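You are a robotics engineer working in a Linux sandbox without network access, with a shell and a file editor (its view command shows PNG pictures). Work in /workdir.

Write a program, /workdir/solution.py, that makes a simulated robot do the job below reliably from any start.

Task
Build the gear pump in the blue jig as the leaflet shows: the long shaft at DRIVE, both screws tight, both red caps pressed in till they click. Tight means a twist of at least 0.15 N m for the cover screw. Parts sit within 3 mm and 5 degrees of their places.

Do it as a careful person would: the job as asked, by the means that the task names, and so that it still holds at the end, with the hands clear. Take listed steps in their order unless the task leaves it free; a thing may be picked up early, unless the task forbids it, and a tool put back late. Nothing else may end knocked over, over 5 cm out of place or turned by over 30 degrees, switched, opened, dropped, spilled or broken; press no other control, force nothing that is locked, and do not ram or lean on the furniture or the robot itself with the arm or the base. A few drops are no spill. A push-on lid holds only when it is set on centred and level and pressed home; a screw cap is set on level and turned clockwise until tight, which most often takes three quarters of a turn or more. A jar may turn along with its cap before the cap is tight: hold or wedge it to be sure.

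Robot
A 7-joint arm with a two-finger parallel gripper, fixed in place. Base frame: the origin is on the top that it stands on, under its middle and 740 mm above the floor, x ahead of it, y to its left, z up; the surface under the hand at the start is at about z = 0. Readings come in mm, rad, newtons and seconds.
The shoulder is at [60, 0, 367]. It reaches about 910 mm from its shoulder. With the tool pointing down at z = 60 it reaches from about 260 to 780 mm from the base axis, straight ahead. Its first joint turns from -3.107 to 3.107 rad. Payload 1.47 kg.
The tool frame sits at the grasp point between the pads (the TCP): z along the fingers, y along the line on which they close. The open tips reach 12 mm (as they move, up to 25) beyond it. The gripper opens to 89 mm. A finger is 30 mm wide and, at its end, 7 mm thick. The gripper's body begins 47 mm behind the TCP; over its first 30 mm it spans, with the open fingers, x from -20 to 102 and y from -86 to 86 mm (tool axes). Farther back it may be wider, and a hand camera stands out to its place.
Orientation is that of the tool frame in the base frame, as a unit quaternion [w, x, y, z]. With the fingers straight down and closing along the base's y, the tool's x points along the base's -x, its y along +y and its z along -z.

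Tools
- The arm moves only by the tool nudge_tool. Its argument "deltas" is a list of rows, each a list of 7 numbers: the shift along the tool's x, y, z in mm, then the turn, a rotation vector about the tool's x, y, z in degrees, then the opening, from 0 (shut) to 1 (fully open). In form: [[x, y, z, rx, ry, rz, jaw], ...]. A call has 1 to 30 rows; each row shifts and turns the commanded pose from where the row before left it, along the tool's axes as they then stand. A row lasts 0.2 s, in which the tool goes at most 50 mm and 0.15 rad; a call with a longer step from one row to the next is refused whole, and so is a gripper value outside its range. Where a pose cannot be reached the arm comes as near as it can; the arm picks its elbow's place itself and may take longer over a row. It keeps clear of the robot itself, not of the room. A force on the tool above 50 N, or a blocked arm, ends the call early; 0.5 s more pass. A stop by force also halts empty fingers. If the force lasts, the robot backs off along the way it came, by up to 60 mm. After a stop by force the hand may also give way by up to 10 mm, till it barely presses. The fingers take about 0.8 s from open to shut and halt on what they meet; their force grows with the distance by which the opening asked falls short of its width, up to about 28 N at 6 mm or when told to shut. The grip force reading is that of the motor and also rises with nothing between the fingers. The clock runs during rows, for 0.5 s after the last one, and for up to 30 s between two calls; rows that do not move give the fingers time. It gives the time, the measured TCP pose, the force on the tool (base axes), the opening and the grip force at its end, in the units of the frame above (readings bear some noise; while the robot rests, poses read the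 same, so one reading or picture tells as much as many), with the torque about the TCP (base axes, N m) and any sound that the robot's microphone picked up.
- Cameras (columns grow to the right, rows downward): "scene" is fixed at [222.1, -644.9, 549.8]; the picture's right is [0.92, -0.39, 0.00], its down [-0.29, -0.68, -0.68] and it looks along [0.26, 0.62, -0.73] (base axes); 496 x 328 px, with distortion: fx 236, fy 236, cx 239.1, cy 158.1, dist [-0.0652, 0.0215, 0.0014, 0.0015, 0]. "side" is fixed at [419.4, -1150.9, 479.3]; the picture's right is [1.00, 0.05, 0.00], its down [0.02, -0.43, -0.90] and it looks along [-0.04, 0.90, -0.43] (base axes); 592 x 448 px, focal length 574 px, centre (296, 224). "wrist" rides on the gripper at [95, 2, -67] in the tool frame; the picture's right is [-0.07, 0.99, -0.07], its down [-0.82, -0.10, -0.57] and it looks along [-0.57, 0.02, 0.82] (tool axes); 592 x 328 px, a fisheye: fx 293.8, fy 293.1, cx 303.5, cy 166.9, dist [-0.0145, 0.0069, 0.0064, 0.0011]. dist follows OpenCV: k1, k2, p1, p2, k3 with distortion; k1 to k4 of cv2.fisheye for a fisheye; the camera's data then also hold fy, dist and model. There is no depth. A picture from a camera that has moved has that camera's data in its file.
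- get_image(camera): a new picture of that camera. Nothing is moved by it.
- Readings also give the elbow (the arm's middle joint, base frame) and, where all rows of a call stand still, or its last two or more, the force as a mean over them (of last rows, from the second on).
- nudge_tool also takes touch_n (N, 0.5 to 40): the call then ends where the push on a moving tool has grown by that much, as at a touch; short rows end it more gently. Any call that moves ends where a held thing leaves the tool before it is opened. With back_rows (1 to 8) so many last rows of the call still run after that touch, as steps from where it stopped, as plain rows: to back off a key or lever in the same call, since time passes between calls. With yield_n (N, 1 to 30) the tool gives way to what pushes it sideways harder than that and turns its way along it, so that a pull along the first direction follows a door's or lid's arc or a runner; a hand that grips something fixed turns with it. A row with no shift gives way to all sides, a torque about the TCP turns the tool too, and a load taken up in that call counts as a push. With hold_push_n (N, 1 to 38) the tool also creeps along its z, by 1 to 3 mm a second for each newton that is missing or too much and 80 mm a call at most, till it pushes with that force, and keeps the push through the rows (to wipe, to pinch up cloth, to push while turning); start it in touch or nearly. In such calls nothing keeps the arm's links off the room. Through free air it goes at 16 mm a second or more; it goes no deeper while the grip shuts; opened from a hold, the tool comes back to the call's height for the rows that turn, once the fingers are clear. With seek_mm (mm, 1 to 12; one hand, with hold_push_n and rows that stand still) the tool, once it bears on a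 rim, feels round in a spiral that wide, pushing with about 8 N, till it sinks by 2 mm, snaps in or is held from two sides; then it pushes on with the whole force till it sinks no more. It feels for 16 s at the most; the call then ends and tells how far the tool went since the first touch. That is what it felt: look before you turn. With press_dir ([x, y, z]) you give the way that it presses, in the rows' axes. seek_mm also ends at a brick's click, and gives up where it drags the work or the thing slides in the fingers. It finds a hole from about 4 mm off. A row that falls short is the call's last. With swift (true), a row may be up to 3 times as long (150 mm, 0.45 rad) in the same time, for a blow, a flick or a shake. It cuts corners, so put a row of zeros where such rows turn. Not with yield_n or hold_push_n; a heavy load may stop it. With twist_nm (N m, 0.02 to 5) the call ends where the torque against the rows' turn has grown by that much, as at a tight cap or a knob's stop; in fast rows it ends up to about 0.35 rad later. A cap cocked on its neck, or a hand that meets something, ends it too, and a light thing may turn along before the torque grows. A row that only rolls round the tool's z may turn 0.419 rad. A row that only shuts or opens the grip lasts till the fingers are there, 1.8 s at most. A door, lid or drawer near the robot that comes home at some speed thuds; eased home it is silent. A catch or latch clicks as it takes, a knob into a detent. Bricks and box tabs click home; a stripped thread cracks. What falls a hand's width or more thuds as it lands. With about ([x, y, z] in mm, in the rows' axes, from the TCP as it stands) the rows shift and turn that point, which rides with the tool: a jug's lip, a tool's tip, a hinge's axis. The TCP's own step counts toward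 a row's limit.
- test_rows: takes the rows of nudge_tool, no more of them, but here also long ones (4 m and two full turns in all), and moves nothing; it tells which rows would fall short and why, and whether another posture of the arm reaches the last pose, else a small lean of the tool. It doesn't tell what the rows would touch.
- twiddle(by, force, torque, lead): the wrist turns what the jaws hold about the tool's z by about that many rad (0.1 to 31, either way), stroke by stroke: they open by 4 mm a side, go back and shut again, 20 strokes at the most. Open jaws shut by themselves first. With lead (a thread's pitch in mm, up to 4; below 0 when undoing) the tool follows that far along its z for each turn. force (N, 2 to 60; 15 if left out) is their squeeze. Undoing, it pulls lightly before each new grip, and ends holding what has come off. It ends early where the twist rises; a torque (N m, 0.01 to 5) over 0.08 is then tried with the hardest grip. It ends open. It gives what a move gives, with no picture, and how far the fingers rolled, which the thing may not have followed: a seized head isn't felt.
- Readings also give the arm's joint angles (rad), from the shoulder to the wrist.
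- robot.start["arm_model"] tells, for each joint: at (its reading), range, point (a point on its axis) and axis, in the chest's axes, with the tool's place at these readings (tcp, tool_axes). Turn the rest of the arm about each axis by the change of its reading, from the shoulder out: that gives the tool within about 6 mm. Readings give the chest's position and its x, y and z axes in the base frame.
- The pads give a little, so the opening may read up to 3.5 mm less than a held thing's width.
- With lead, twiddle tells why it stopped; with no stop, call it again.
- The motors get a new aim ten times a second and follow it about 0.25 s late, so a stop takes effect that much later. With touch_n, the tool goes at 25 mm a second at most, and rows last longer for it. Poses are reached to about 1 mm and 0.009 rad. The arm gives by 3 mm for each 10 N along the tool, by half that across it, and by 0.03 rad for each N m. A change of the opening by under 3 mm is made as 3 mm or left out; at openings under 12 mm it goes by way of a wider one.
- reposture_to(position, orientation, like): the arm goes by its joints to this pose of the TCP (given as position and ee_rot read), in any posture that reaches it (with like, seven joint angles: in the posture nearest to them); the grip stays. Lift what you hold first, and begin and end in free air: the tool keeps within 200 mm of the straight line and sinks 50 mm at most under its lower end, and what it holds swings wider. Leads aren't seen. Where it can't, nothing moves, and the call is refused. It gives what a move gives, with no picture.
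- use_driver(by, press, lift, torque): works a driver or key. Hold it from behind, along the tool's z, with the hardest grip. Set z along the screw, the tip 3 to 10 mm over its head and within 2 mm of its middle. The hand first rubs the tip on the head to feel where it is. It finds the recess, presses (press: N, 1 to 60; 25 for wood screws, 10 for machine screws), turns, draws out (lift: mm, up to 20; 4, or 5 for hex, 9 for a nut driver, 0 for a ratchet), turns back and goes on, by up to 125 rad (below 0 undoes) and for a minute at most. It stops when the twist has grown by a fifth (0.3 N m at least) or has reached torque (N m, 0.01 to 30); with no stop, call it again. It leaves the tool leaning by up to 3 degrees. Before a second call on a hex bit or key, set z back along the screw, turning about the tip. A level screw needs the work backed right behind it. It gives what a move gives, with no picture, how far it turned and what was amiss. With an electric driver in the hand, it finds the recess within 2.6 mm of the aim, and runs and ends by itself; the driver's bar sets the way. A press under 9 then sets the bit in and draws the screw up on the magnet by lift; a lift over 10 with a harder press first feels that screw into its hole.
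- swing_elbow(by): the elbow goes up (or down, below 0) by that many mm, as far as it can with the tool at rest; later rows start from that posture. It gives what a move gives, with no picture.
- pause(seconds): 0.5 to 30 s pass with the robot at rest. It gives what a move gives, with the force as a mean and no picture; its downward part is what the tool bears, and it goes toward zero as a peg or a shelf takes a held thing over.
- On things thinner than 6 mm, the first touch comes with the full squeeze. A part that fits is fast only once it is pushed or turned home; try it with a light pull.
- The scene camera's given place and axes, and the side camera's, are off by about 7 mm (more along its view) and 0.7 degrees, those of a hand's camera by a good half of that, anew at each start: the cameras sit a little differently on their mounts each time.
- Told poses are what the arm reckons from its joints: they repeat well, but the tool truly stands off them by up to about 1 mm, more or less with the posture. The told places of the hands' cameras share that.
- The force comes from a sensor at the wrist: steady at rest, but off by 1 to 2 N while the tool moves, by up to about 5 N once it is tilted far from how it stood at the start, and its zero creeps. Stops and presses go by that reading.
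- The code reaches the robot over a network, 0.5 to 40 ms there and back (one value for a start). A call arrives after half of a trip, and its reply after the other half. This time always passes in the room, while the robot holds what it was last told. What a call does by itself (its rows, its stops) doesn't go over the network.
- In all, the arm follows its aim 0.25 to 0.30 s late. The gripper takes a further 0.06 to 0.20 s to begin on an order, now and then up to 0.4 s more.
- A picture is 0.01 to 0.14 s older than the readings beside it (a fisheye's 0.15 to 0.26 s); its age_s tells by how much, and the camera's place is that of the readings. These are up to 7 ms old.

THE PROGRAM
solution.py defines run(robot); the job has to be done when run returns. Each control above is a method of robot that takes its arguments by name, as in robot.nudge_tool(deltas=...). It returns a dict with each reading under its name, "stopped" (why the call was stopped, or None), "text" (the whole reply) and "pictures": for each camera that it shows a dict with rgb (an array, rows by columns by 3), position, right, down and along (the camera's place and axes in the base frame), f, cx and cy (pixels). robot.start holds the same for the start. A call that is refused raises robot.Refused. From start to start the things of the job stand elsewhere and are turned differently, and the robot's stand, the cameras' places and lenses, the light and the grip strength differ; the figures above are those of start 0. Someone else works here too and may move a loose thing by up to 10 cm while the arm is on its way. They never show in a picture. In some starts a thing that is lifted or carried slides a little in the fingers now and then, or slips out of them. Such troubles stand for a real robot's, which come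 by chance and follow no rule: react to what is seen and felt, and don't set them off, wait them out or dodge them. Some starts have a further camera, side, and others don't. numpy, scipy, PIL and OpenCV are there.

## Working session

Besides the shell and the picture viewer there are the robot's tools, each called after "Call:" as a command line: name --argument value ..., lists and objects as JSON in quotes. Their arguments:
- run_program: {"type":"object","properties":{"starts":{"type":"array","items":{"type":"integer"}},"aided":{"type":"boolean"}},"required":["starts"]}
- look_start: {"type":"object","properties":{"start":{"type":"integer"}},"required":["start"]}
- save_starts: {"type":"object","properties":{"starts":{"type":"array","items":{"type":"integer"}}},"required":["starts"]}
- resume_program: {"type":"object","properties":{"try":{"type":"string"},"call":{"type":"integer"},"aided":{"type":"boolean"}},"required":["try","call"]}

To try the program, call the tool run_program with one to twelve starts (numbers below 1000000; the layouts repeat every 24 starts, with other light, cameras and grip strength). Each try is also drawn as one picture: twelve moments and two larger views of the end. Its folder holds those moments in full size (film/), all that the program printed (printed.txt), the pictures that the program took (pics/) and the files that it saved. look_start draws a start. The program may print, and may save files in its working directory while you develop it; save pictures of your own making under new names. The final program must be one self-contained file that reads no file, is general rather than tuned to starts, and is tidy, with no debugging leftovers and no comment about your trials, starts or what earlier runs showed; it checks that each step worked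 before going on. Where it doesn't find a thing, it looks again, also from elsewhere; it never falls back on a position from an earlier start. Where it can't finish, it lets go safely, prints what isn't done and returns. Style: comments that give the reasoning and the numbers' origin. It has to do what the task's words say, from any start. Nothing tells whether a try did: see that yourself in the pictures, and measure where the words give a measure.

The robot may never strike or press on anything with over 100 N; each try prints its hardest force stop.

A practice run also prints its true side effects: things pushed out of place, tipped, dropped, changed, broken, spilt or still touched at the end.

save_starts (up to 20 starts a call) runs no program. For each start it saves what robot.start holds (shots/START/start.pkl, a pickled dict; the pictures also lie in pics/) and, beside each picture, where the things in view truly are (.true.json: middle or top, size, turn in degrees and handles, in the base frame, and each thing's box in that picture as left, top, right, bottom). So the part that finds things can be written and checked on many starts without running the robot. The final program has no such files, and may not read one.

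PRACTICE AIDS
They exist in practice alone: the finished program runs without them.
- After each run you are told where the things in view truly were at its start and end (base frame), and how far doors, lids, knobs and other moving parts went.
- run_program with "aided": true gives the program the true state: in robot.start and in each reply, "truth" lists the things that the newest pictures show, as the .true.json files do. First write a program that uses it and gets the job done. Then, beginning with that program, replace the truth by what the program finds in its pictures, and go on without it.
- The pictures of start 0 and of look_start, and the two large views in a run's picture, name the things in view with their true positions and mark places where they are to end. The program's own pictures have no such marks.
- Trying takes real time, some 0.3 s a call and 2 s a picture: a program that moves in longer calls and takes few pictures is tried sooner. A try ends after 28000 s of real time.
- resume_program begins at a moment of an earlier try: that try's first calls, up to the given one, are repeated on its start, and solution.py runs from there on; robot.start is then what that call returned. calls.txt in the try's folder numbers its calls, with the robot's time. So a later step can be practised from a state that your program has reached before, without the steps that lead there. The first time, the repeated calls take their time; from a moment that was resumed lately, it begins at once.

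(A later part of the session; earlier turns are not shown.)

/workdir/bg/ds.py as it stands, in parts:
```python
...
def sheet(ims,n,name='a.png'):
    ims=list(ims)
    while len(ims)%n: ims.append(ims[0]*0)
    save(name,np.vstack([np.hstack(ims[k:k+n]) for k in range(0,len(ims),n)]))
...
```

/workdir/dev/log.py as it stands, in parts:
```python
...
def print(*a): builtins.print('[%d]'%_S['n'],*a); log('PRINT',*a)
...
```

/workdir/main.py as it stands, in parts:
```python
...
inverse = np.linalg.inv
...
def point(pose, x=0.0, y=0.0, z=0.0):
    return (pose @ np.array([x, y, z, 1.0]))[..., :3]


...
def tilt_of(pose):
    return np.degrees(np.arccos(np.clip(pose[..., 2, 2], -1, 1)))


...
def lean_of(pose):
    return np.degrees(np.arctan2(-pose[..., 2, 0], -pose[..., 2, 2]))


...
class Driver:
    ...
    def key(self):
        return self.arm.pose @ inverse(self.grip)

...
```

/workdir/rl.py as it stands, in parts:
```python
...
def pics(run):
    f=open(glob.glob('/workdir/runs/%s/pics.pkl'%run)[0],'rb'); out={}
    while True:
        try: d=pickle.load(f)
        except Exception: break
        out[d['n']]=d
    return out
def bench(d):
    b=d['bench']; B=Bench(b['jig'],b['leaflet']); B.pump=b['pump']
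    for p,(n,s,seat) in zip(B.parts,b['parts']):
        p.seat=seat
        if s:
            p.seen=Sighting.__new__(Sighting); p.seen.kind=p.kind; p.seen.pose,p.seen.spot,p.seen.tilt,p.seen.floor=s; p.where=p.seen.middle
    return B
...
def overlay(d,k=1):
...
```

Call:
run_program --starts '[24,25,28,29,30,31,32,34,35,36]' --aided true

```text
start 24: the program ran to its end; ended at 2322 s after 1701 calls; force stops 0; side effects: none; picture: runs/032_start24/film.png
truly, at the start (base frame, mm): pump end plate middle [342.0, -153.0, 9.0], turned 149.0 degrees; pump housing middle [196.0, -393.0, 9.0], turned -89.0 degrees; drive gear middle [283.0, -495.0, 34.0], turned 156.0 degrees; idler gear middle [419.0, -570.0, 27.0], turned -46.0 degrees; pump cover middle [159.0, -193.0, 9.0], turned -30.0 degrees; bearing bush middle [317.0, -226.0, 7.0], turned 28.0 degrees; pump dowel middle [435.0, -456.0, 25.0], turned -46.0 degrees; bearing bush middle [330.0, -565.0, 7.0], turned -9.0 degrees; pump dowel middle [466.0, -488.0, 25.0], turned -46.0 degrees; cover screw middle [445.0, -400.0, 5.0], turned -140.0 degrees; cover screw middle [480.0, -621.0, 5.0], turned 113.0 degrees; port cap middle [425.0, -273.0, 8.0], turned 129.0 degrees; port cap middle [525.0, -420.0, 18.0], turned -46.0 degrees; leaflet middle [598.0, -152.0, 132.0], turned -40.0 degrees; yellow hex key middle [608.0, -500.0, 62.0], turned -46.0 degrees
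truly, at the end (base frame, mm): pump end plate middle [340.0, -327.0, 19.0], turned 134.0 degrees; pump housing middle [340.0, -327.0, 37.0], turned -46.0 degrees; drive gear middle [331.0, -318.0, 50.0], turned -159.0 degrees; idler gear middle [349.0, -336.0, 37.0], turned -22.0 degrees; pump cover middle [340.0, -327.0, 55.0], turned -46.0 degrees; bearing bush middle [331.0, -318.0, 21.0], turned 62.0 degrees; pump dowel middle [305.0, -315.0, 35.0], turned -57.0 degrees; bearing bush middle [349.0, -336.0, 21.0], turned 5.0 degrees; pump dowel middle [374.0, -340.0, 35.0], turned -46.0 degrees; cover screw middle [329.0, -292.0, 51.0], turned -63.0 degrees; cover screw middle [351.0, -362.0, 46.0], turned -116.0 degrees; port cap middle [425.0, -273.0, 8.0], turned 129.0 degrees; port cap middle [525.0, -420.0, 18.0], turned -48.0 degrees; yellow hex key middle [455.0, -277.0, 9.0], turned 30.0 degrees; leaflet middle [598.0, -152.0, 132.0], turned -40.0 degrees
[454] screw: the part slipped out of the fingers
[957] tightening the screws: the key does not find the screw's socket
[1039] tightening the screws: it hangs 52.4 mm above its seat
[1120] tightening the screws: it hangs 52.1 mm above its seat
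[1202] tightening the screws: it hangs 51.7 mm above its seat
[1282] tightening the screws: it hangs 51.4 mm above its seat
[1363] tightening the screws: it hangs 50.9 mm above its seat
[1447] tightening the screws: it hangs 50.6 mm above its seat
[1528] tightening the screws: it hangs 50.0 mm above its seat
[1528] Stopped: tightening the screws: no success in 8 attempts. Not done: screw, screw, cap, cap.
[1612] putting the part down: it hangs 49.9 mm above its seat
[1696] putting the part down: it hangs 49.5 mm above its seat

start 25: the program ran to its end; ended at 819 s after 641 calls; force stops 0; side effects: none; picture: runs/032_start25/film.png
truly, at the start (base frame, mm): pump end plate middle [433.0, -114.0, 1.0], turned 156.0 degrees; pump housing middle [525.0, 79.0, 1.0], turned -176.0 degrees; drive gear middle [541.0, -123.0, 26.0], turned -73.0 degrees; idler gear middle [756.0, -62.0, 7.0], turned -44.0 degrees; pump cover middle [367.0, 58.0, 1.0], turned 82.0 degrees; bearing bush middle [343.0, -97.0, -1.0], turned 104.0 degrees; pump dowel middle [628.0, -18.0, 17.0], turned 0.0 degrees; bearing bush middle [344.0, -51.0, -1.0], turned 93.0 degrees; pump dowel middle [672.0, -18.0, 17.0], turned 0.0 degrees; cover screw middle [721.0, 118.0, -3.0], turned -98.0 degrees; cover screw middle [827.0, -106.0, -3.0], turned 22.0 degrees; port cap middle [609.0, 31.0, 0.0], turned -22.0 degrees; port cap middle [650.0, 25.0, 0.0], turned -131.0 degrees; yellow hex key middle [779.0, 76.0, 54.0], turned 0.0 degrees; leaflet middle [583.0, 289.0, 125.0], turned 3.0 degrees
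truly, at the end (base frame, mm): pump end plate middle [469.0, 1.0, 11.0], turned 180.0 degrees; pump housing middle [525.0, 79.0, 1.0], turned -176.0 degrees; drive gear middle [541.0, -123.0, 26.0], turned -73.0 degrees; idler gear middle [757.0, -62.0, 7.0], turned -44.0 degrees; pump cover middle [367.0, 58.0, 1.0], turned 82.0 degrees; bearing bush middle [482.0, 1.0, 14.0], turned 120.0 degrees; pump dowel middle [437.0, -14.0, 28.0], turned 8.0 degrees; bearing bush middle [457.0, 1.0, 13.0], turned 99.0 degrees; pump dowel middle [433.0, 9.0, 25.0], turned -88.0 degrees; cover screw middle [721.0, 118.0, -3.0], turned -98.0 degrees; cover screw middle [827.0, -106.0, -3.0], turned 22.0 degrees; port cap middle [609.0, 31.0, 0.0], turned -22.0 degrees; port cap middle [650.0, 25.0, 0.0], turned -131.0 degrees; yellow hex key middle [779.0, 76.0, 54.0], turned 0.0 degrees; leaflet middle [583.0, 289.0, 125.0], turned 3.0 degrees
[245] dowel: it is not in its seat (felt -4.5 mm off its height)
[424] dowel: it does not seem to be where it was
[450] dowel: the jaws shut to 0.0 mm instead of 10.0
[463] dowel: it does not seem to be where it was
[507] dowel: the jaws shut to 0.0 mm instead of 10.0
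[523] dowel: the jaws shut to 0.0 mm instead of 42.0
[555] dowel: it does not seem to be where it was
[570] dowel: the fingers met something on their way down
[603] dowel: the jaws shut to 0.0 mm instead of 10.0
[621] dowel: the jaws shut to 0.0 mm instead of 10.0
[639] dowel: the jaws shut to 0.0 mm instead of 10.0
[639] Stopped: dowel: no success in 10 attempts. Not done: dowel, housing, drive gear, idler gear, cover, screw, screw, cap, cap.

start 28: the program ran to its end; ended at 1733 s after 1120 calls; force stops 0; side effects: none; picture: runs/032_start28/film.png
truly, at the start (base frame, mm): pump end plate middle [214.0, -289.0, 2.0], turned 145.0 degrees; pump housing middle [397.0, -269.0, 2.0], turned 124.0 degrees; drive gear middle [398.0, -421.0, 6.0], turned 133.0 degrees; idler gear middle [431.0, -536.0, 14.0], turned 67.0 degrees; pump cover middle [230.0, -447.0, 2.0], turned -7.0 degrees; bearing bush middle [233.0, -154.0, 0.0], turned 87.0 degrees; pump dowel middle [441.0, -469.0, 18.0], turned -49.0 degrees; bearing bush middle [339.0, -414.0, 0.0], turned 32.0 degrees; pump dowel middle [470.0, -502.0, 18.0], turned -49.0 degrees; cover screw middle [542.0, -520.0, -2.0], turned 8.0 degrees; cover screw middle [549.0, -650.0, -2.0], turned -176.0 degrees; port cap middle [501.0, -264.0, 1.0], turned 65.0 degrees; port cap middle [586.0, -423.0, 1.0], turned -61.0 degrees; leaflet middle [621.0, -176.0, 126.0], turned -52.0 degrees
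truly, at the end (base frame, mm): pump end plate middle [351.0, -336.0, 12.0], turned 131.0 degrees; pump housing middle [351.0, -336.0, 30.0], turned 131.0 degrees; drive gear middle [343.0, -327.0, 43.0], turned 91.0 degrees; idler gear middle [359.0, -346.0, 30.0], turned 81.0 degrees; pump cover middle [351.0, -336.0, 48.0], turned -49.0 degrees; bearing bush middle [359.0, -346.0, 14.0], turned 77.0 degrees; pump dowel middle [317.0, -322.0, 28.0], turned -52.0 degrees; bearing bush middle [343.0, -327.0, 14.0], turned 113.0 degrees; pump dowel middle [385.0, -351.0, 28.0], turned -47.0 degrees; cover screw middle [360.0, -372.0, 39.0], turned -132.0 degrees; cover screw middle [342.0, -301.0, 39.0], turned -26.0 degrees; port cap middle [501.0, -264.0, 1.0], turned 65.0 degrees; port cap middle [586.0, -423.0, 1.0], turned -61.0 degrees; yellow hex key middle [250.0, -418.0, 15.0], turned -64.0 degrees
[345] drive gear: it does not seem to be where it was
[383] drive gear: it does not seem to be where it was
[561] screw: the jaws shut to 8.0 mm instead of 48.0
[1055] tightening the screws: it hangs 37.5 mm above its seat
[1062] tightening the screws: the bench top was not felt under the part
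[1069] tightening the screws: the bench top was not felt under the part
[1076] tightening the screws: the bench top was not felt under the part
[1083] tightening the screws: the bench top was not felt under the part
[1090] tightening the screws: the bench top was not felt under the part
[1097] tightening the screws: the bench top was not felt under the part
[1103] tightening the screws: the bench top was not felt under the part
[1103] Stopped: tightening the screws: no success in 8 attempts. Not done: cap, cap.
[1109] putting the part down: the bench top was not felt under the part
[1115] putting the part down: the bench top was not felt under the part

start 29: the program ran to its end; ended at 1565 s after 1018 calls; force stops 0; side effects: none; picture: runs/032_start29/film.png
truly, at the start (base frame, mm): pump end plate middle [348.0, -131.0, 4.0], turned -112.0 degrees; pump housing middle [137.0, -200.0, 4.0], turned 35.0 degrees; drive gear middle [260.0, -497.0, 29.0], turned 168.0 degrees; idler gear middle [301.0, -539.0, 16.0], turned 49.0 degrees; pump cover middle [202.0, -374.0, 4.0], turned -146.0 degrees; bearing bush middle [345.0, -262.0, 2.0], turned 178.0 degrees; pump dowel middle [378.0, -406.0, 20.0], turned -46.0 degrees; bearing bush middle [262.0, -96.0, 2.0], turned -85.0 degrees; pump dowel middle [409.0, -438.0, 20.0], turned -46.0 degrees; cover screw middle [411.0, -539.0, 0.0], turned -33.0 degrees; cover screw middle [349.0, -597.0, 0.0], turned -125.0 degrees; port cap middle [455.0, -316.0, 3.0], turned 58.0 degrees; port cap middle [410.0, -375.0, 3.0], turned -70.0 degrees
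truly, at the end (base frame, mm): pump end plate middle [282.0, -277.0, 14.0], turned -47.0 degrees; pump housing middle [282.0, -277.0, 32.0], turned 134.0 degrees; drive gear middle [273.0, -268.0, 45.0], turned -143.0 degrees; idler gear middle [290.0, -286.0, 32.0], turned 67.0 degrees; pump cover middle [281.0, -277.0, 50.0], turned -46.0 degrees; bearing bush middle [273.0, -268.0, 16.0], turned 84.0 degrees; pump dowel middle [247.0, -264.0, 30.0], turned -46.0 degrees; bearing bush middle [290.0, -286.0, 16.0], turned -125.0 degrees; pump dowel middle [316.0, -290.0, 30.0], turned -39.0 degrees; cover screw middle [293.0, -312.0, 41.0], turned 176.0 degrees; cover screw middle [271.0, -242.0, 41.0], turned -20.0 degrees; port cap middle [269.0, -289.0, 59.0], turned -169.0 degrees; port cap middle [294.0, -265.0, 59.0], turned 16.0 degrees; leaflet middle [455.0, 15.0, 128.0], turned -46.0 degrees; yellow hex key middle [552.0, -448.0, 57.0], turned -47.0 degrees
[896] cap: the arm did not get to its pose (stopped in row 2: the arm was blocked; the commanded pose is now the measured one)
[1016] The pump is built.

start 30: the program ran to its end; ended at 1537 s after 1010 calls; force stops 0; side effects: none; picture: runs/032_start30/film.png
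truly, at the start (base frame, mm): pump end plate middle [206.0, -340.0, 1.0], turned 127.0 degrees; pump housing middle [159.0, -208.0, 1.0], turned -36.0 degrees; drive gear middle [361.0, -460.0, 26.0], turned -164.0 degrees; idler gear middle [393.0, -576.0, 6.0], turned 130.0 degrees; pump cover middle [317.0, -127.0, 1.0], turned 167.0 degrees; bearing bush middle [343.0, -412.0, -1.0], turned 46.0 degrees; pump dowel middle [453.0, -424.0, 17.0], turned -44.0 degrees; bearing bush middle [235.0, -245.0, -1.0], turned 49.0 degrees; pump dowel middle [485.0, -454.0, 17.0], turned -44.0 degrees; cover screw middle [517.0, -485.0, 20.0], turned -44.0 degrees; cover screw middle [506.0, -603.0, -3.0], turned 126.0 degrees; port cap middle [540.0, -270.0, 0.0], turned 62.0 degrees; port cap middle [591.0, -323.0, 0.0], turned 67.0 degrees; yellow hex key middle [628.0, -460.0, 54.0], turned -44.0 degrees; leaflet middle [510.0, -43.0, 125.0], turned -43.0 degrees
truly, at the end (base frame, mm): pump end plate middle [352.0, -299.0, 11.0], turned 136.0 degrees; pump housing middle [352.0, -299.0, 29.0], turned -44.0 degrees; drive gear middle [343.0, -290.0, 42.0], turned -123.0 degrees; idler gear middle [361.0, -308.0, 29.0], turned 57.0 degrees; pump cover middle [352.0, -299.0, 47.0], turned -44.0 degrees; bearing bush middle [361.0, -308.0, 13.0], turned 55.0 degrees; pump dowel middle [317.0, -288.0, 27.0], turned -47.0 degrees; bearing bush middle [343.0, -290.0, 13.0], turned 55.0 degrees; pump dowel middle [387.0, -311.0, 27.0], turned -43.0 degrees; cover screw middle [365.0, -334.0, 38.0], turned -50.0 degrees; cover screw middle [339.0, -265.0, 38.0], turned 100.0 degrees; port cap middle [340.0, -312.0, 56.0], turned -138.0 degrees; port cap middle [364.0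, -287.0, 56.0], turned -34.0 degrees; leaflet middle [510.0, -43.0, 125.0], turned -43.0 degrees; yellow hex key middle [629.0, -459.0, 54.0], turned -44.0 degrees
[683] tightening the screws: the key does not find the screw's socket
[1008] The pump is built.

start 31: the program ran to its end; ended at 2602 s after 1794 calls; force stops 0; side effects: op key is still touched; picture: runs/032_start31/film.png
truly, at the start (base frame, mm): pump end plate middle [537.0, 114.0, 8.0], turned 124.0 degrees; pump housing middle [609.0, -126.0, 8.0], turned 158.0 degrees; drive gear middle [708.0, -207.0, 32.0], turned -144.0 degrees; idler gear middle [867.0, -117.0, 19.0], turned -109.0 degrees; pump cover middle [356.0, -16.0, 7.0], turned 4.0 degrees; bearing bush middle [513.0, -137.0, 6.0], turned 104.0 degrees; pump dowel middle [712.0, -21.0, 24.0], turned 2.0 degrees; bearing bush middle [641.0, 12.0, 6.0], turned -163.0 degrees; pump dowel middle [756.0, -19.0, 24.0], turned 2.0 degrees; cover screw middle [790.0, 32.0, 4.0], turned -40.0 degrees; cover screw middle [859.0, 29.0, 4.0], turned -76.0 degrees; port cap middle [659.0, -41.0, 7.0], turned 98.0 degrees; port cap middle [745.0, 70.0, 17.0], turned 2.0 degrees
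truly, at the end (base frame, mm): pump end plate middle [552.0, -7.0, 18.0], turned -178.0 degrees; pump housing middle [552.0, -7.0, 36.0], turned -178.0 degrees; drive gear middle [539.0, -8.0, 48.0], turned -88.0 degrees; idler gear middle [564.0, -7.0, 35.0], turned 4.0 degrees; pump cover middle [552.0, -7.0, 53.0], turned 2.0 degrees; bearing bush middle [540.0, -8.0, 20.0], turned 125.0 degrees; pump dowel middle [520.0, -24.0, 34.0], turned -8.0 degrees; bearing bush middle [565.0, -7.0, 20.0], turned -162.0 degrees; pump dowel middle [584.0, 10.0, 34.0], turned 2.0 degrees; cover screw middle [586.0, -22.0, 45.0], turned -130.0 degrees; cover screw middle [519.0, 8.0, 49.0], turned 114.0 degrees; port cap middle [659.0, -41.0, 7.0], turned 98.0 degrees; port cap middle [745.0, 70.0, 17.0], turned 2.0 degrees; yellow hex key middle [517.0, 14.0, 125.0], turned 135.0 degrees; leaflet middle [529.0, 329.0, 131.0], turned -2.0 degrees
[435] idler gear: it does not seem to be where it was
[1017] tightening the screws: the key does not find the screw's socket
[1101] tightening the screws: it hangs 32.7 mm above its seat
[1186] tightening the screws: it hangs 38.7 mm above its seat
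[1269] tightening the screws: it hangs 38.0 mm above its seat
[1353] tightening the screws: it hangs 36.9 mm above its seat
[1436] tightening the screws: it hangs 36.9 mm above its seat
[1795] e 2321, in tighten_screws
    self.hand.drive(head)
  File "solution.py", line 1998, in drive
    driver.tighten(angle)
  File "solution.py", line 2052, in tighten
    stopped = self.turn(60, twist_nm=self.TIGHT / 2)
  File "solution.py", line 2396, in wrapped
    t=time.process_time(); pre=fn(self,*a,**k); next(pre); r=old(self,*a,**k)
  File "solution.py", line 2099, in turn
    stopped = arm.run(arm.rows_through(poses) + [arm.row()], **options)
  File "solution.py", line 541, in run
    self.take(self.robot.nudge_tool(deltas=rows[first:first + 30], **options))
  File "solution.py", line 2379, in call
    if _S['t']>_S.get('cap',2600): raise RuntimeError('time cap')
RuntimeError: time cap

start 32: the program ran to its end; ended at 251 s after 139 calls; force stops 0; side effects: none; picture: runs/032_start32/film.png
truly, at the start (base frame, mm): pump end plate middle [222.0, -197.0, -1.0], turned -44.0 degrees; pump housing middle [276.0, -376.0, -1.0], turned 88.0 degrees; drive gear middle [303.0, -505.0, 24.0], turned 34.0 degrees; idler gear middle [439.0, -597.0, 11.0], turned 116.0 degrees; pump cover middle [311.0, -122.0, -1.0], turned -60.0 degrees; bearing bush middle [105.0, -250.0, -3.0], turned 117.0 degrees; pump dowel middle [436.0, -401.0, 15.0], turned -47.0 degrees; bearing bush middle [328.0, 29.0, -3.0], turned -42.0 degrees; pump dowel middle [466.0, -434.0, 15.0], turned -47.0 degrees; cover screw middle [352.0, -578.0, -5.0], turned -154.0 degrees; cover screw middle [506.0, -597.0, -5.0], turned 131.0 degrees; port cap middle [458.0, -319.0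, -2.0], turned 118.0 degrees; port cap middle [506.0, -381.0, -2.0], turned 118.0 degrees
truly, at the end (base frame, mm): pump end plate middle [343.0, -271.0, 9.0], turned -47.0 degrees; pump housing middle [276.0, -376.0, -1.0], turned 88.0 degrees; drive gear middle [303.0, -505.0, 24.0], turned 34.0 degrees; idler gear middle [439.0, -597.0, 11.0], turned 116.0 degrees; pump cover middle [311.0, -122.0, -1.0], turned -60.0 degrees; bearing bush middle [105.0, -250.0, -3.0], turned 117.0 degrees; pump dowel middle [436.0, -401.0, 15.0], turned -47.0 degrees; bearing bush middle [328.0, 29.0, -3.0], turned -42.0 degrees; pump dowel middle [466.0, -434.0, 15.0], turned -47.0 degrees; cover screw middle [352.0, -578.0, -5.0], turned -154.0 degrees; cover screw middle [506.0, -597.0, -5.0], turned 131.0 degrees; port cap middle [458.0, -319.0, -2.0], turned 118.0 degrees; port cap middle [506.0, -381.0, -2.0], turned 118.0 degrees
[128] bush: no clear way was found for the arm
[137] bush: the arm did not get to its pose ()
[137] bush: the camera cannot get near enough
[137] bush: the camera cannot get near enough
[137] bush: the camera cannot get near enough
[137] bush: the camera cannot get near enough
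[137] bush: the camera cannot get near enough
[137] bush: the camera cannot get near enough
[137] bush: the camera cannot get near enough
[137] bush: the camera cannot get near enough
[137] Stopped: bush: no success in 10 attempts. Not done: bush, bush, dowel, dowel, housing, drive gear, idler gear, cover, screw, screw, cap, cap.

start 34: the program ran to its end; ended at 1352 s after 924 calls; force stops 0; side effects: none; picture: runs/032_start34/film.png
truly, at the start (base frame, mm): pump end plate middle [220.0, -191.0, 2.0], turned -30.0 degrees; pump housing middle [224.0, -392.0, 2.0], turned -124.0 degrees; drive gear middle [360.0, -495.0, 33.0], turned -50.0 degrees; idler gear middle [322.0, -553.0, 14.0], turned 137.0 degrees; pump cover middle [446.0, -230.0, 2.0], turned -47.0 degrees; bearing bush middle [365.0, -235.0, 0.0], turned -51.0 degrees; pump dowel middle [422.0, -428.0, 18.0], turned -50.0 degrees; bearing bush middle [271.0, -524.0, 0.0], turned 32.0 degrees; pump dowel middle [450.0, -462.0, 18.0], turned -50.0 degrees; cover screw middle [457.0, -617.0, -2.0], turned -129.0 degrees; cover screw middle [577.0, -595.0, -2.0], turned -164.0 degrees; port cap middle [544.0, -299.0, 1.0], turned 164.0 degrees; port cap middle [569.0, -345.0, 1.0], turned 87.0 degrees
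truly, at the end (base frame, mm): pump end plate middle [334.0, -293.0, 12.0], turned -50.0 degrees; pump housing middle [334.0, -293.0, 30.0], turned -50.0 degrees; drive gear middle [326.0, -284.0, 43.0], turned -16.0 degrees; idler gear middle [342.0, -303.0, 30.0], turned 149.0 degrees; pump cover middle [335.0, -294.0, 48.0], turned -50.0 degrees; bearing bush middle [326.0, -284.0, 14.0], turned -137.0 degrees; pump dowel middle [301.0, -278.0, 28.0], turned -50.0 degrees; bearing bush middle [342.0, -303.0, 14.0], turned 52.0 degrees; pump dowel middle [368.0, -309.0, 28.0], turned -51.0 degrees; cover screw middle [343.0, -329.0, 39.0], turned 152.0 degrees; cover screw middle [326.0, -258.0, 39.0], turned 77.0 degrees; port cap middle [321.0, -305.0, 57.0], turned 131.0 degrees; port cap middle [348.0, -282.0, 57.0], turned -20.0 degrees; leaflet middle [607.0, -120.0, 125.0], turned -45.0 degrees; yellow hex key middle [592.0, -482.0, 55.0], turned -50.0 degrees
[855] cap: it does not seem to be where it was
[922] The pump is built.

start 35: the program ran to its end; ended at 1431 s after 971 calls; force stops 0; side effects: none; picture: runs/032_start35/film.png
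truly, at the start (base frame, mm): pump end plate middle [341.0, -204.0, 3.0], turned -54.0 degrees; pump housing middle [111.0, -291.0, 3.0], turned -44.0 degrees; drive gear middle [230.0, -509.0, 28.0], turned -115.0 degrees; idler gear middle [413.0, -647.0, 15.0], turned 71.0 degrees; pump cover middle [166.0, -377.0, 3.0], turned -117.0 degrees; bearing bush middle [299.0, -444.0, 1.0], turned -14.0 degrees; pump dowel middle [416.0, -462.0, 19.0], turned -44.0 degrees; bearing bush middle [192.0, -457.0, 1.0], turned 102.0 degrees; pump dowel middle [447.0, -492.0, 19.0], turned -44.0 degrees; cover screw middle [417.0, -527.0, -1.0], turned 119.0 degrees; cover screw middle [552.0, -623.0, -1.0], turned -82.0 degrees; port cap middle [445.0, -269.0, 2.0], turned 3.0 degrees; port cap middle [448.0, -326.0, 2.0], turned 71.0 degrees
truly, at the end (base frame, mm): pump end plate middle [315.0, -337.0, 13.0], turned -44.0 degrees; pump housing middle [314.0, -337.0, 31.0], turned -44.0 degrees; drive gear middle [305.0, -328.0, 44.0], turned -68.0 degrees; idler gear middle [323.0, -346.0, 31.0], turned -38.0 degrees; pump cover middle [314.0, -337.0, 49.0], turned -44.0 degrees; bearing bush middle [305.0, -328.0, 15.0], turned -9.0 degrees; pump dowel middle [280.0, -326.0, 29.0], turned -45.0 degrees; bearing bush middle [323.0, -346.0, 15.0], turned 124.0 degrees; pump dowel middle [349.0, -349.0, 29.0], turned -44.0 degrees; cover screw middle [327.0, -372.0, 40.0], turned -158.0 degrees; cover screw middle [302.0, -303.0, 40.0], turned 45.0 degrees; port cap middle [302.0, -350.0, 58.0], turned -134.0 degrees; port cap middle [327.0, -325.0, 58.0], turned -5.0 degrees; leaflet middle [533.0, -117.0, 127.0], turned -42.0 degrees; yellow hex key middle [589.0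, -498.0, 56.0], turned -44.0 degrees
[409] idler gear: it does not seem to be where it was
[594] screw: it does not seem to be where it was
[643] tightening the screws: the arm cannot reach the pose
[969] The pump is built.

start 36: the program ran to its end; ended at 1691 s after 1192 calls; force stops 1, the hardest at 50 N; side effects: none; picture: runs/032_start36/film.png
truly, at the start (base frame, mm): pump end plate middle [191.0, -329.0, -1.0], turned 13.0 degrees; pump housing middle [378.0, -149.0, -1.0], turned 167.0 degrees; drive gear middle [342.0, -473.0, 24.0], turned 142.0 degrees; idler gear middle [460.0, -531.0, 17.0], turned -46.0 degrees; pump cover middle [154.0, -158.0, -1.0], turned 141.0 degrees; bearing bush middle [292.0, -436.0, -3.0], turned 20.0 degrees; pump dowel middle [475.0, -418.0, 15.0], turned -46.0 degrees; bearing bush middle [470.0, -233.0, -3.0], turned -54.0 degrees; pump dowel middle [506.0, -449.0, 15.0], turned -46.0 degrees; cover screw middle [584.0, -444.0, -5.0], turned -2.0 degrees; cover screw middle [646.0, -526.0, -5.0], turned -144.0 degrees; port cap middle [517.0, -245.0, -2.0], turned 146.0 degrees; port cap middle [565.0, -381.0, 8.0], turned -46.0 degrees
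truly, at the end (base frame, mm): pump end plate middle [380.0, -290.0, 9.0], turned -46.0 degrees; pump housing middle [380.0, -290.0, 27.0], turned 134.0 degrees; drive gear middle [371.0, -281.0, 40.0], turned -178.0 degrees; idler gear middle [388.0, -298.0, 27.0], turned -40.0 degrees; pump cover middle [379.0, -289.0, 45.0], turned -47.0 degrees; bearing bush middle [388.0, -298.0, 11.0], turned 41.0 degrees; pump dowel middle [345.0, -277.0, 25.0], turned -34.0 degrees; bearing bush middle [371.0, -281.0, 11.0], turned -67.0 degrees; pump dowel middle [414.0, -303.0, 25.0], turned -35.0 degrees; cover screw middle [368.0, -255.0, 41.0], turned -162.0 degrees; cover screw middle [391.0, -324.0, 39.0], turned -61.0 degrees; port cap middle [517.0, -245.0, -2.0], turned 146.0 degrees; port cap middle [565.0, -381.0, 8.0], turned -46.0 degrees; yellow hex key middle [726.0, -493.0, 12.0], turned -154.0 degrees; leaflet middle [571.0, -71.0, 123.0], turned -50.0 degrees
[393] idler gear: the part slipped out of the fingers
[515] screw: the part slipped out of the fingers
[542] screw: the part slipped out of the fingers
[953] tightening the screws: the key does not find the screw's socket
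[1190] Stopped: no hex key was found. Not done: screw, screw, cap, cap.
```

```bash
cd /workdir; sort -k2 -n v/mem.txt | tail -1; ./tv 032_start24 560 975 | cut -c1-2600
```

```text
14:56:29 2904 21
562 GRIP screw tip moved [0. 0. 0.] rot [0. -0. 0.] q 0.52
562 PUMP False [0.2 -1.7 -0. 1.1] slid [0.2 -1.7] q 0.00
583 LOWERED screw calls 21 off [-0.2 1. -1.1 -0. 0.1 -0.]
590 TAMP screw 4.9
594 PUMP True [0.2 -1.4 -0.6 0.5] slid [0.2 -1.4] q 0.78
606 TAMP screw 5.0
609 TAMP screw 5.0
620 GRIP hex key tip moved [-1.2 0.5 6.] rot [-0. 0. 0.] q 0.95| -60 d 1.5 tip [0. 0.] h33.3 -17.1 | -60 d 1.7 tip [0. 2.] h33.3 -17.1 | -60 d 1.2 tip [0. -2.] h33.3 -17.1 | -60 d 1.1 tip [1.8 1.] h33.3 -17.1 | -60 d 1.0 tip [-1.8 -1.] h33.3 -17.1 | -60 d 1.0 tip [1.8 -1.] h33.3 -17.1 | -60 d 1.0 tip [-1.8 1.] h33.3 -17.1 | -60 d 12.3 tip [0. 4.] h33.3 -17.1 | -60 d 1.1 tip [0. -4.] h33.3 -17.1 | -60 d 1.1 tip [3.6 0.] h33.3 -17.1 | -60 d 0.9 tip [-3.6 -0.] h33.3 -17.1 | -60 d 13.4 tip [2.5 2.5] h33.3 -17.1 | -60 d 1.0 tip [-2.5 -2.5] h33.3 -17.1 | -60 d 1.2 tip [2.5 -2.5] h33.3 -17.1 | -60 d 11.9 tip [-2.5 2.5] h33.3 -17.1 | -60 d 11.8 tip [0. 6.] h33.3 -17.1 | -60 d 3.7 tip [0. -6.] h33.3 -17.1 | -120 d 5.9 tip [0. -6.] h32.9 -17.3 | -180 d 5.6 tip [0.2 -6.7] h32.8 -16.5 | -240 d 5.8 tip [0. -6.8] h33. -16.6 | -60 d 5.7 tip [-0. -6.8] h33. -16.6 | -120 d 5.5 tip [0.1 -6.8] h33.1 -16.6 | -180 d 5.8 tip [0.1 -6.7] h33.1 -16.6 | -240 d 5.8 tip [0.1 -6.7] h33.1 -16.6 | -60 d 6.0 tip [0.1 -6.7] h33.1 -16.6 | -120 d 5.7 tip [0.1 -6.7] h33.1 -16.6 | -180 d 5.6 tip [0.1 -6.7] h33.1 -16.6 | -240 d 5.8 t 0.04 tip [0.2 -6.6] h33.1 -16.6 | -60 d 3.8 tip [0.2 -6.6] h33.1 -16.6 | -120 d 5.1 tip [0.2 -6.7] h33.1 -16.7 | -180 d 5.5 tip [0.2 -6.7] h33.1 -16.7 | -240 d 5.3 tip [0.2 -6.6] h33. -16.7 | -60 d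 5.5 t 0.03 tip [0.2 -6.6] h33. -16.7 | -120 d 5.5 tip [0.2 -6.6] h33. -16.7 | -180 d 5.5 tip [0.2 -6.6] h33. -16.7 | -240 d 5.5 tip [0.3 -6.6] h33. -16.6 | -60 d 5.4 tip [0.3 -6.6] h33. -16.6 | -120 d 5.6 tip [0.3 -6.6] h33. -16.6 | -180 d 5.6 tip [0.3 -6.6] h33. -16.6 | -240 d 5.4 tip [0.3 -6.6] h33. -16.7 | -60 d 0.3 tip [0.4 -6.6] h32.9 -16.6 | -60 d 8.4 tip [0.4 -4.5] h32.9 -16.6 | -60 d 0.5 tip [0.4 -8.6] h32.9 -16.6 | -60 d 8.3 tip [2.1 -5.5] h32.9 -16.6 | -60 d -0.0 tip [-1.4 -7.6] h32.9 -16.6 | -60 d 0.3 tip [2.1 -7.6] h32.9 -16.6 | -60 d 2.4 tip [-1.4 -5.5] h32.9 -16.6 | -120 d 4.7 tip [-1.4 -5.5] h31.3 -16. | -180 d 6.7 tip [-3. -8.9] h33.6 -12.8 | -240 d 7.7 t 0.03 tip [-3.8 -9.7] h34.6 -12.7 | -60 d 1.5 tip [-3.8 -7.6] h34.6 -12.7 | -60 d -0.6 tip [-3.8 -11.7] h34.6 -12.7 | -60 d 1.8 tip [-2. -8.7] h34.6 -12.7 | -60 d 1.0 tip [-5.5 -10.7] h34.6 -12.7 | -60 d -0.3 tip [-2. -10.7] h34.6 -12.7 | -60 d 1.1 tip [-5.5 -8.7] h34.6 -12.7 | -60 d 1.9 tip [-3.8 -5.7] h34.6 -12.7 | -60 d 1.5 t 0.04 tip [-3.8 -13.7] h34.6 -12.7 | -60 d -0.3 tip [-0.2 -9.7] h34.6 -12.7 | -60 d 0.8 tip [-7.4 -9.7] h34.6 -12.7 | -60 d -0.2 tip [-1.2 -7.1] h34.6 -12.7 | -60 d -0.4 tip [-6.3 -12.2] h34.6 -12.7 | -60 d 0.2 t 0.03 tip [-1.2 -12.2] h34.6 -12.7 | -60 d 1.0 tip [-6.3 -7.1] h34.
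957 PRINT tightening the screws: the key does not find the screw's socket
962 GRIP hex key tip moved [0.6 1.5 -4.3] rot [0. -0. -0.] q 0.49|
```

```bash
cd /workdir && cat t14.py; python3 t14.py 032_start24 032_start28 032_start31 032_start36 032_start30 032_start35 032_start29 032_start34 | grep -i key
```

```text
from rl import *
INV={v.name:k for k,v in NAMES.items()}
for run in sys.argv[1:]:
    D=pics(run); out=[]
    for n,d in D.items():
        if d['held'] and d['truth']:
            K=KINDS[d['held'][0]]; pose=d['T']@inverse(d['held'][1][1]); mid=point(pose,z=K.length/2 if K is not COVER else 8.8)
            c=[np.array(t['centre']) for t in d['truth'] if t['name']==INV[K.name]]
            if not c: continue
            e=min((x-mid for x in c),key=np.linalg.norm)@d['T'][:3,:3]
            out.append('%d %s l%.0f%s'%(n,K.name[:5],lean_of(d['T']),np.round(e).astype(int)) if np.linalg.norm(e)>2.2 else '.')
    print(run,' '.join(out))
```

```bash
cd /workdir && pkill -f "sleep 20"; cat > t26.py <<'EOF'
from rl import *
for run in sys.argv[1:]:
    D=pics(run); print(run)
    last=None; cnt=0
    for n,d in D.items():
        t=[t for t in d['truth'] or [] if 'key' in t['name']]
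        if not t or not d['bench']: continue
        t=t[0]; B=bench(d); c=np.array(t['centre'])
        if d['held'] and d['held'][0]=='hex key':
            if last: print(last); last=None
            cnt+=1
            if cnt>4: continue
            pose=d['T']@inverse(d['held'][1][1]); e=point(inverse(pose),*c)-[0,0,58]
            print('  ',n,d['tag'].split('/')[-2],'l%.0f'%lean_of(d['T']),'true mid in believed key frame',e.round(1),'tilt',t['tilt'],'believed tilt %.1f'%tilt_of(pose),'handle in tool',point(inverse(d['held'][1][1]),z=107).round(1))
        elif 'tighten' in d['tag']: last='   %d loose J'%n+str(point(inverse(B.jig),*c).round(1))+' tilt %s'%t['tilt']+' seen '+str(B.key.seen and point(inverse(B.jig)@B.key.seen.pose,z=107).round(1))
    print(t)
EOF
./par t26.py 032_start24 032_start28 032_start31 032_start36 032_start30 032_start35 032_start29 032_start34 | grep -v "^{"; python3 t26.py 032_start24 | tail -1
```

```text
032_start24
   602 loose J[309.7  75.1  52.1] tilt 0 seen [310.2  75.1 101. ]
   620 drive l-8 true mid in believed key frame [-0.3 -1.4 -4.7] tilt 2 believed tilt 0.0 handle in tool [ 0.7 -0.2  5.5]
   962 insert l-8 true mid in believed key frame [ 4.6  3.7 -2.5] tilt 9 believed tilt 0.4 handle in tool [ 9.   4.  12.8]
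   1043 insert l-8 true mid in believed key frame [ 6.2  3.5 -7. ] tilt 9 believed tilt 0.0 handle in tool [9.6 5.5 8.5]
   1124 insert l-8 true mid in believed key frame [ 5.6  4.  -6.6] tilt 9 believed tilt 0.0 handle in tool [9.6 5.5 8.5]
032_start31
   661 loose J[310.6  75.2  52.5] tilt 0 seen [310.3  74.8 101. ]
   680 drive l-22 true mid in believed key frame [ 0.1  0.1 -0.3] tilt 0 believed tilt 0.1 handle in tool [-0.4  0.1  5.3]
   1021 insert l-22 true mid in believed key frame [ 1.4 -1.8 -1. ] tilt 11 believed tilt 0.3 handle in tool [ 4.4  0.8 10.4]
   1105 insert l-22 true mid in believed key frame [ 4.2 -1.4 13.2] tilt 11 believed tilt 0.2 handle in tool [-0.7  3.8 23.2]
   1190 insert l-22 true mid in believed key frame [4.4 4.1 7.4] tilt 11 believed tilt 0.4 handle in tool [ 5.4  4.1 19.3]
   1594 loose J[310.6  75.2  52.5] tilt 0 seen None
032_start30
   550 loose J[310.1  75.3  51.4] tilt 0 seen [309.8  74.8 101. ]
   567 drive l-6 true mid in believed key frame [ 0.1 -0.1 -0.9] tilt 0 believed tilt 0.1 handle in tool [-0.1 -0.   4.5]
   687 insert l-6 true mid in believed key frame [-0.   0.9 -0.7] tilt 0 believed tilt 0.2 handle in tool [1.2 0.2 5. ]
   702 loose J[310.8  76.   51.4] tilt 2 seen None
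   720 drive l-8 true mid in believed key frame [-0.3 -0.4 -0.2] tilt 0 believed tilt 0.1 handle in tool [0.4 0.1 5.6]
   791 drive l-8 true mid in believed key frame [ 0.2 -0.1 -0.6] tilt 0 believed tilt 0.0 handle in tool [ 0.3 -0.1  5.6]
032_start29
   580 loose J[310.9  75.3  51.8] tilt 0 seen [309.8  74.8 101. ]
   596 drive l-0 true mid in believed key frame [ 0.1 -1.   0.1] tilt 0 believed tilt 0.0 handle in tool [-0.1  0.   4.6]
   706 drive l0 true mid in believed key frame [ 0.3 -0.2  3.2] tilt 0 believed tilt 0.1 handle in tool [ 0.1 -0.2  7.8]
   853 insert l-0 true mid in believed key frame [-0.2 -0.7  2. ] tilt 0 believed tilt 0.0 handle in tool [ 0.6 -0.2  6.3]
032_start28
   654 loose J[310.7  75.8  51.5] tilt 0 seen [309.9  75.2 101. ]
   672 drive l-12 true mid in believed key frame [-0.7 -0.4 -0.4] tilt 0 believed tilt 0.0 handle in tool [-0.5 -0.3  4.3]
   867 drive l-12 true mid in believed key frame [-0.7  6.1  1.9] tilt 6 believed tilt 0.1 handle in tool [ 5.6 -0.3 10. ]
   979 insert l-12 true mid in believed key frame [-0.1  4.4 -3.6] tilt 8 believed tilt 0.1 handle in tool [ 5.8 -0.3  7.7]
   1060 lay_down l-12 true mid in believed key frame [  1.2 -12.2   7.4] tilt 8 believed tilt 0.1 handle in tool [-12.8   0.1  14.7]
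032_start36
   696 loose J[310.3  75.2  51.1] tilt 0 seen [309.4  75.5 101. ]
   714 drive l-10 true mid in believed key frame [-0.  -0.6 -0.1] tilt 0 believed tilt 0.3 handle in tool [-0.6  0.3  5.5]
   958 insert l-10 true mid in believed key frame [  5.4  -4.2 -10.6] tilt 12 believed tilt 0.1 handle in tool [ 2.3  4.1 11.2]
032_start35
   652 loose J[309.7  74.1  52.1] tilt 0 seen [310.3  75.  101. ]
   669 drive l-6 true mid in believed key frame [ 0.8 -0.1  0.6] tilt 1 believed tilt 0.2 handle in tool [0.1 0.8 5.5]
   765 drive l-6 true mid in believed key frame [0.  0.3 1.3] tilt 1 believed tilt 0.2 handle in tool [ 0.6 -0.5  5.6]
   846 insert l-6 true mid in believed key frame [-1.1  0.8  0.8] tilt 1 believed tilt 0.3 handle in tool [ 0.7 -0.5  5.6]
032_start34
   543 loose J[310.1  75.1  52.2] tilt 0 seen [309.8  74.8 101. ]
   560 drive l-2 true mid in believed key frame [0.5 0.1 0.1] tilt 0 believed tilt 0.3 handle in tool [0.2 0.2 5. ]
   639 drive l-2 true mid in believed key frame [ 0.   0.6 -0.1] tilt 0 believed tilt 0.2 handle in tool [ 0.1 -0.   5. ]
   717 insert l-2 true mid in believed key frame [-0.1 -0.2  0.2] tilt 0 believed tilt 0.1 handle in tool [0.3 0.1 5. ]
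{'name': 'yellow hex key', 'centre': [609.0, -493.0, 115.0], 'size': [72.0, 18.0, 116.0], 'yaw': -46.0, 'tilt': 8, 'foot_top_z': [53.0, 178.0], 'handles': [[604.0, -488.0, 163.0]]}
```

```bash
cd /workdir && cat > t27.py <<'EOF'
from rl import *
ims=[]
for run,n in (('032_start34',560),('032_start24',620),('032_start28',672),('032_start28',867),('032_start31',680),('032_start31',1021)):
    d=pics(run)[n]; ims.append(overlay(d,2)[120:656,420:800])
sheet(ims,3)
EOF
python3 t27.py
```

```text
(no output)
```

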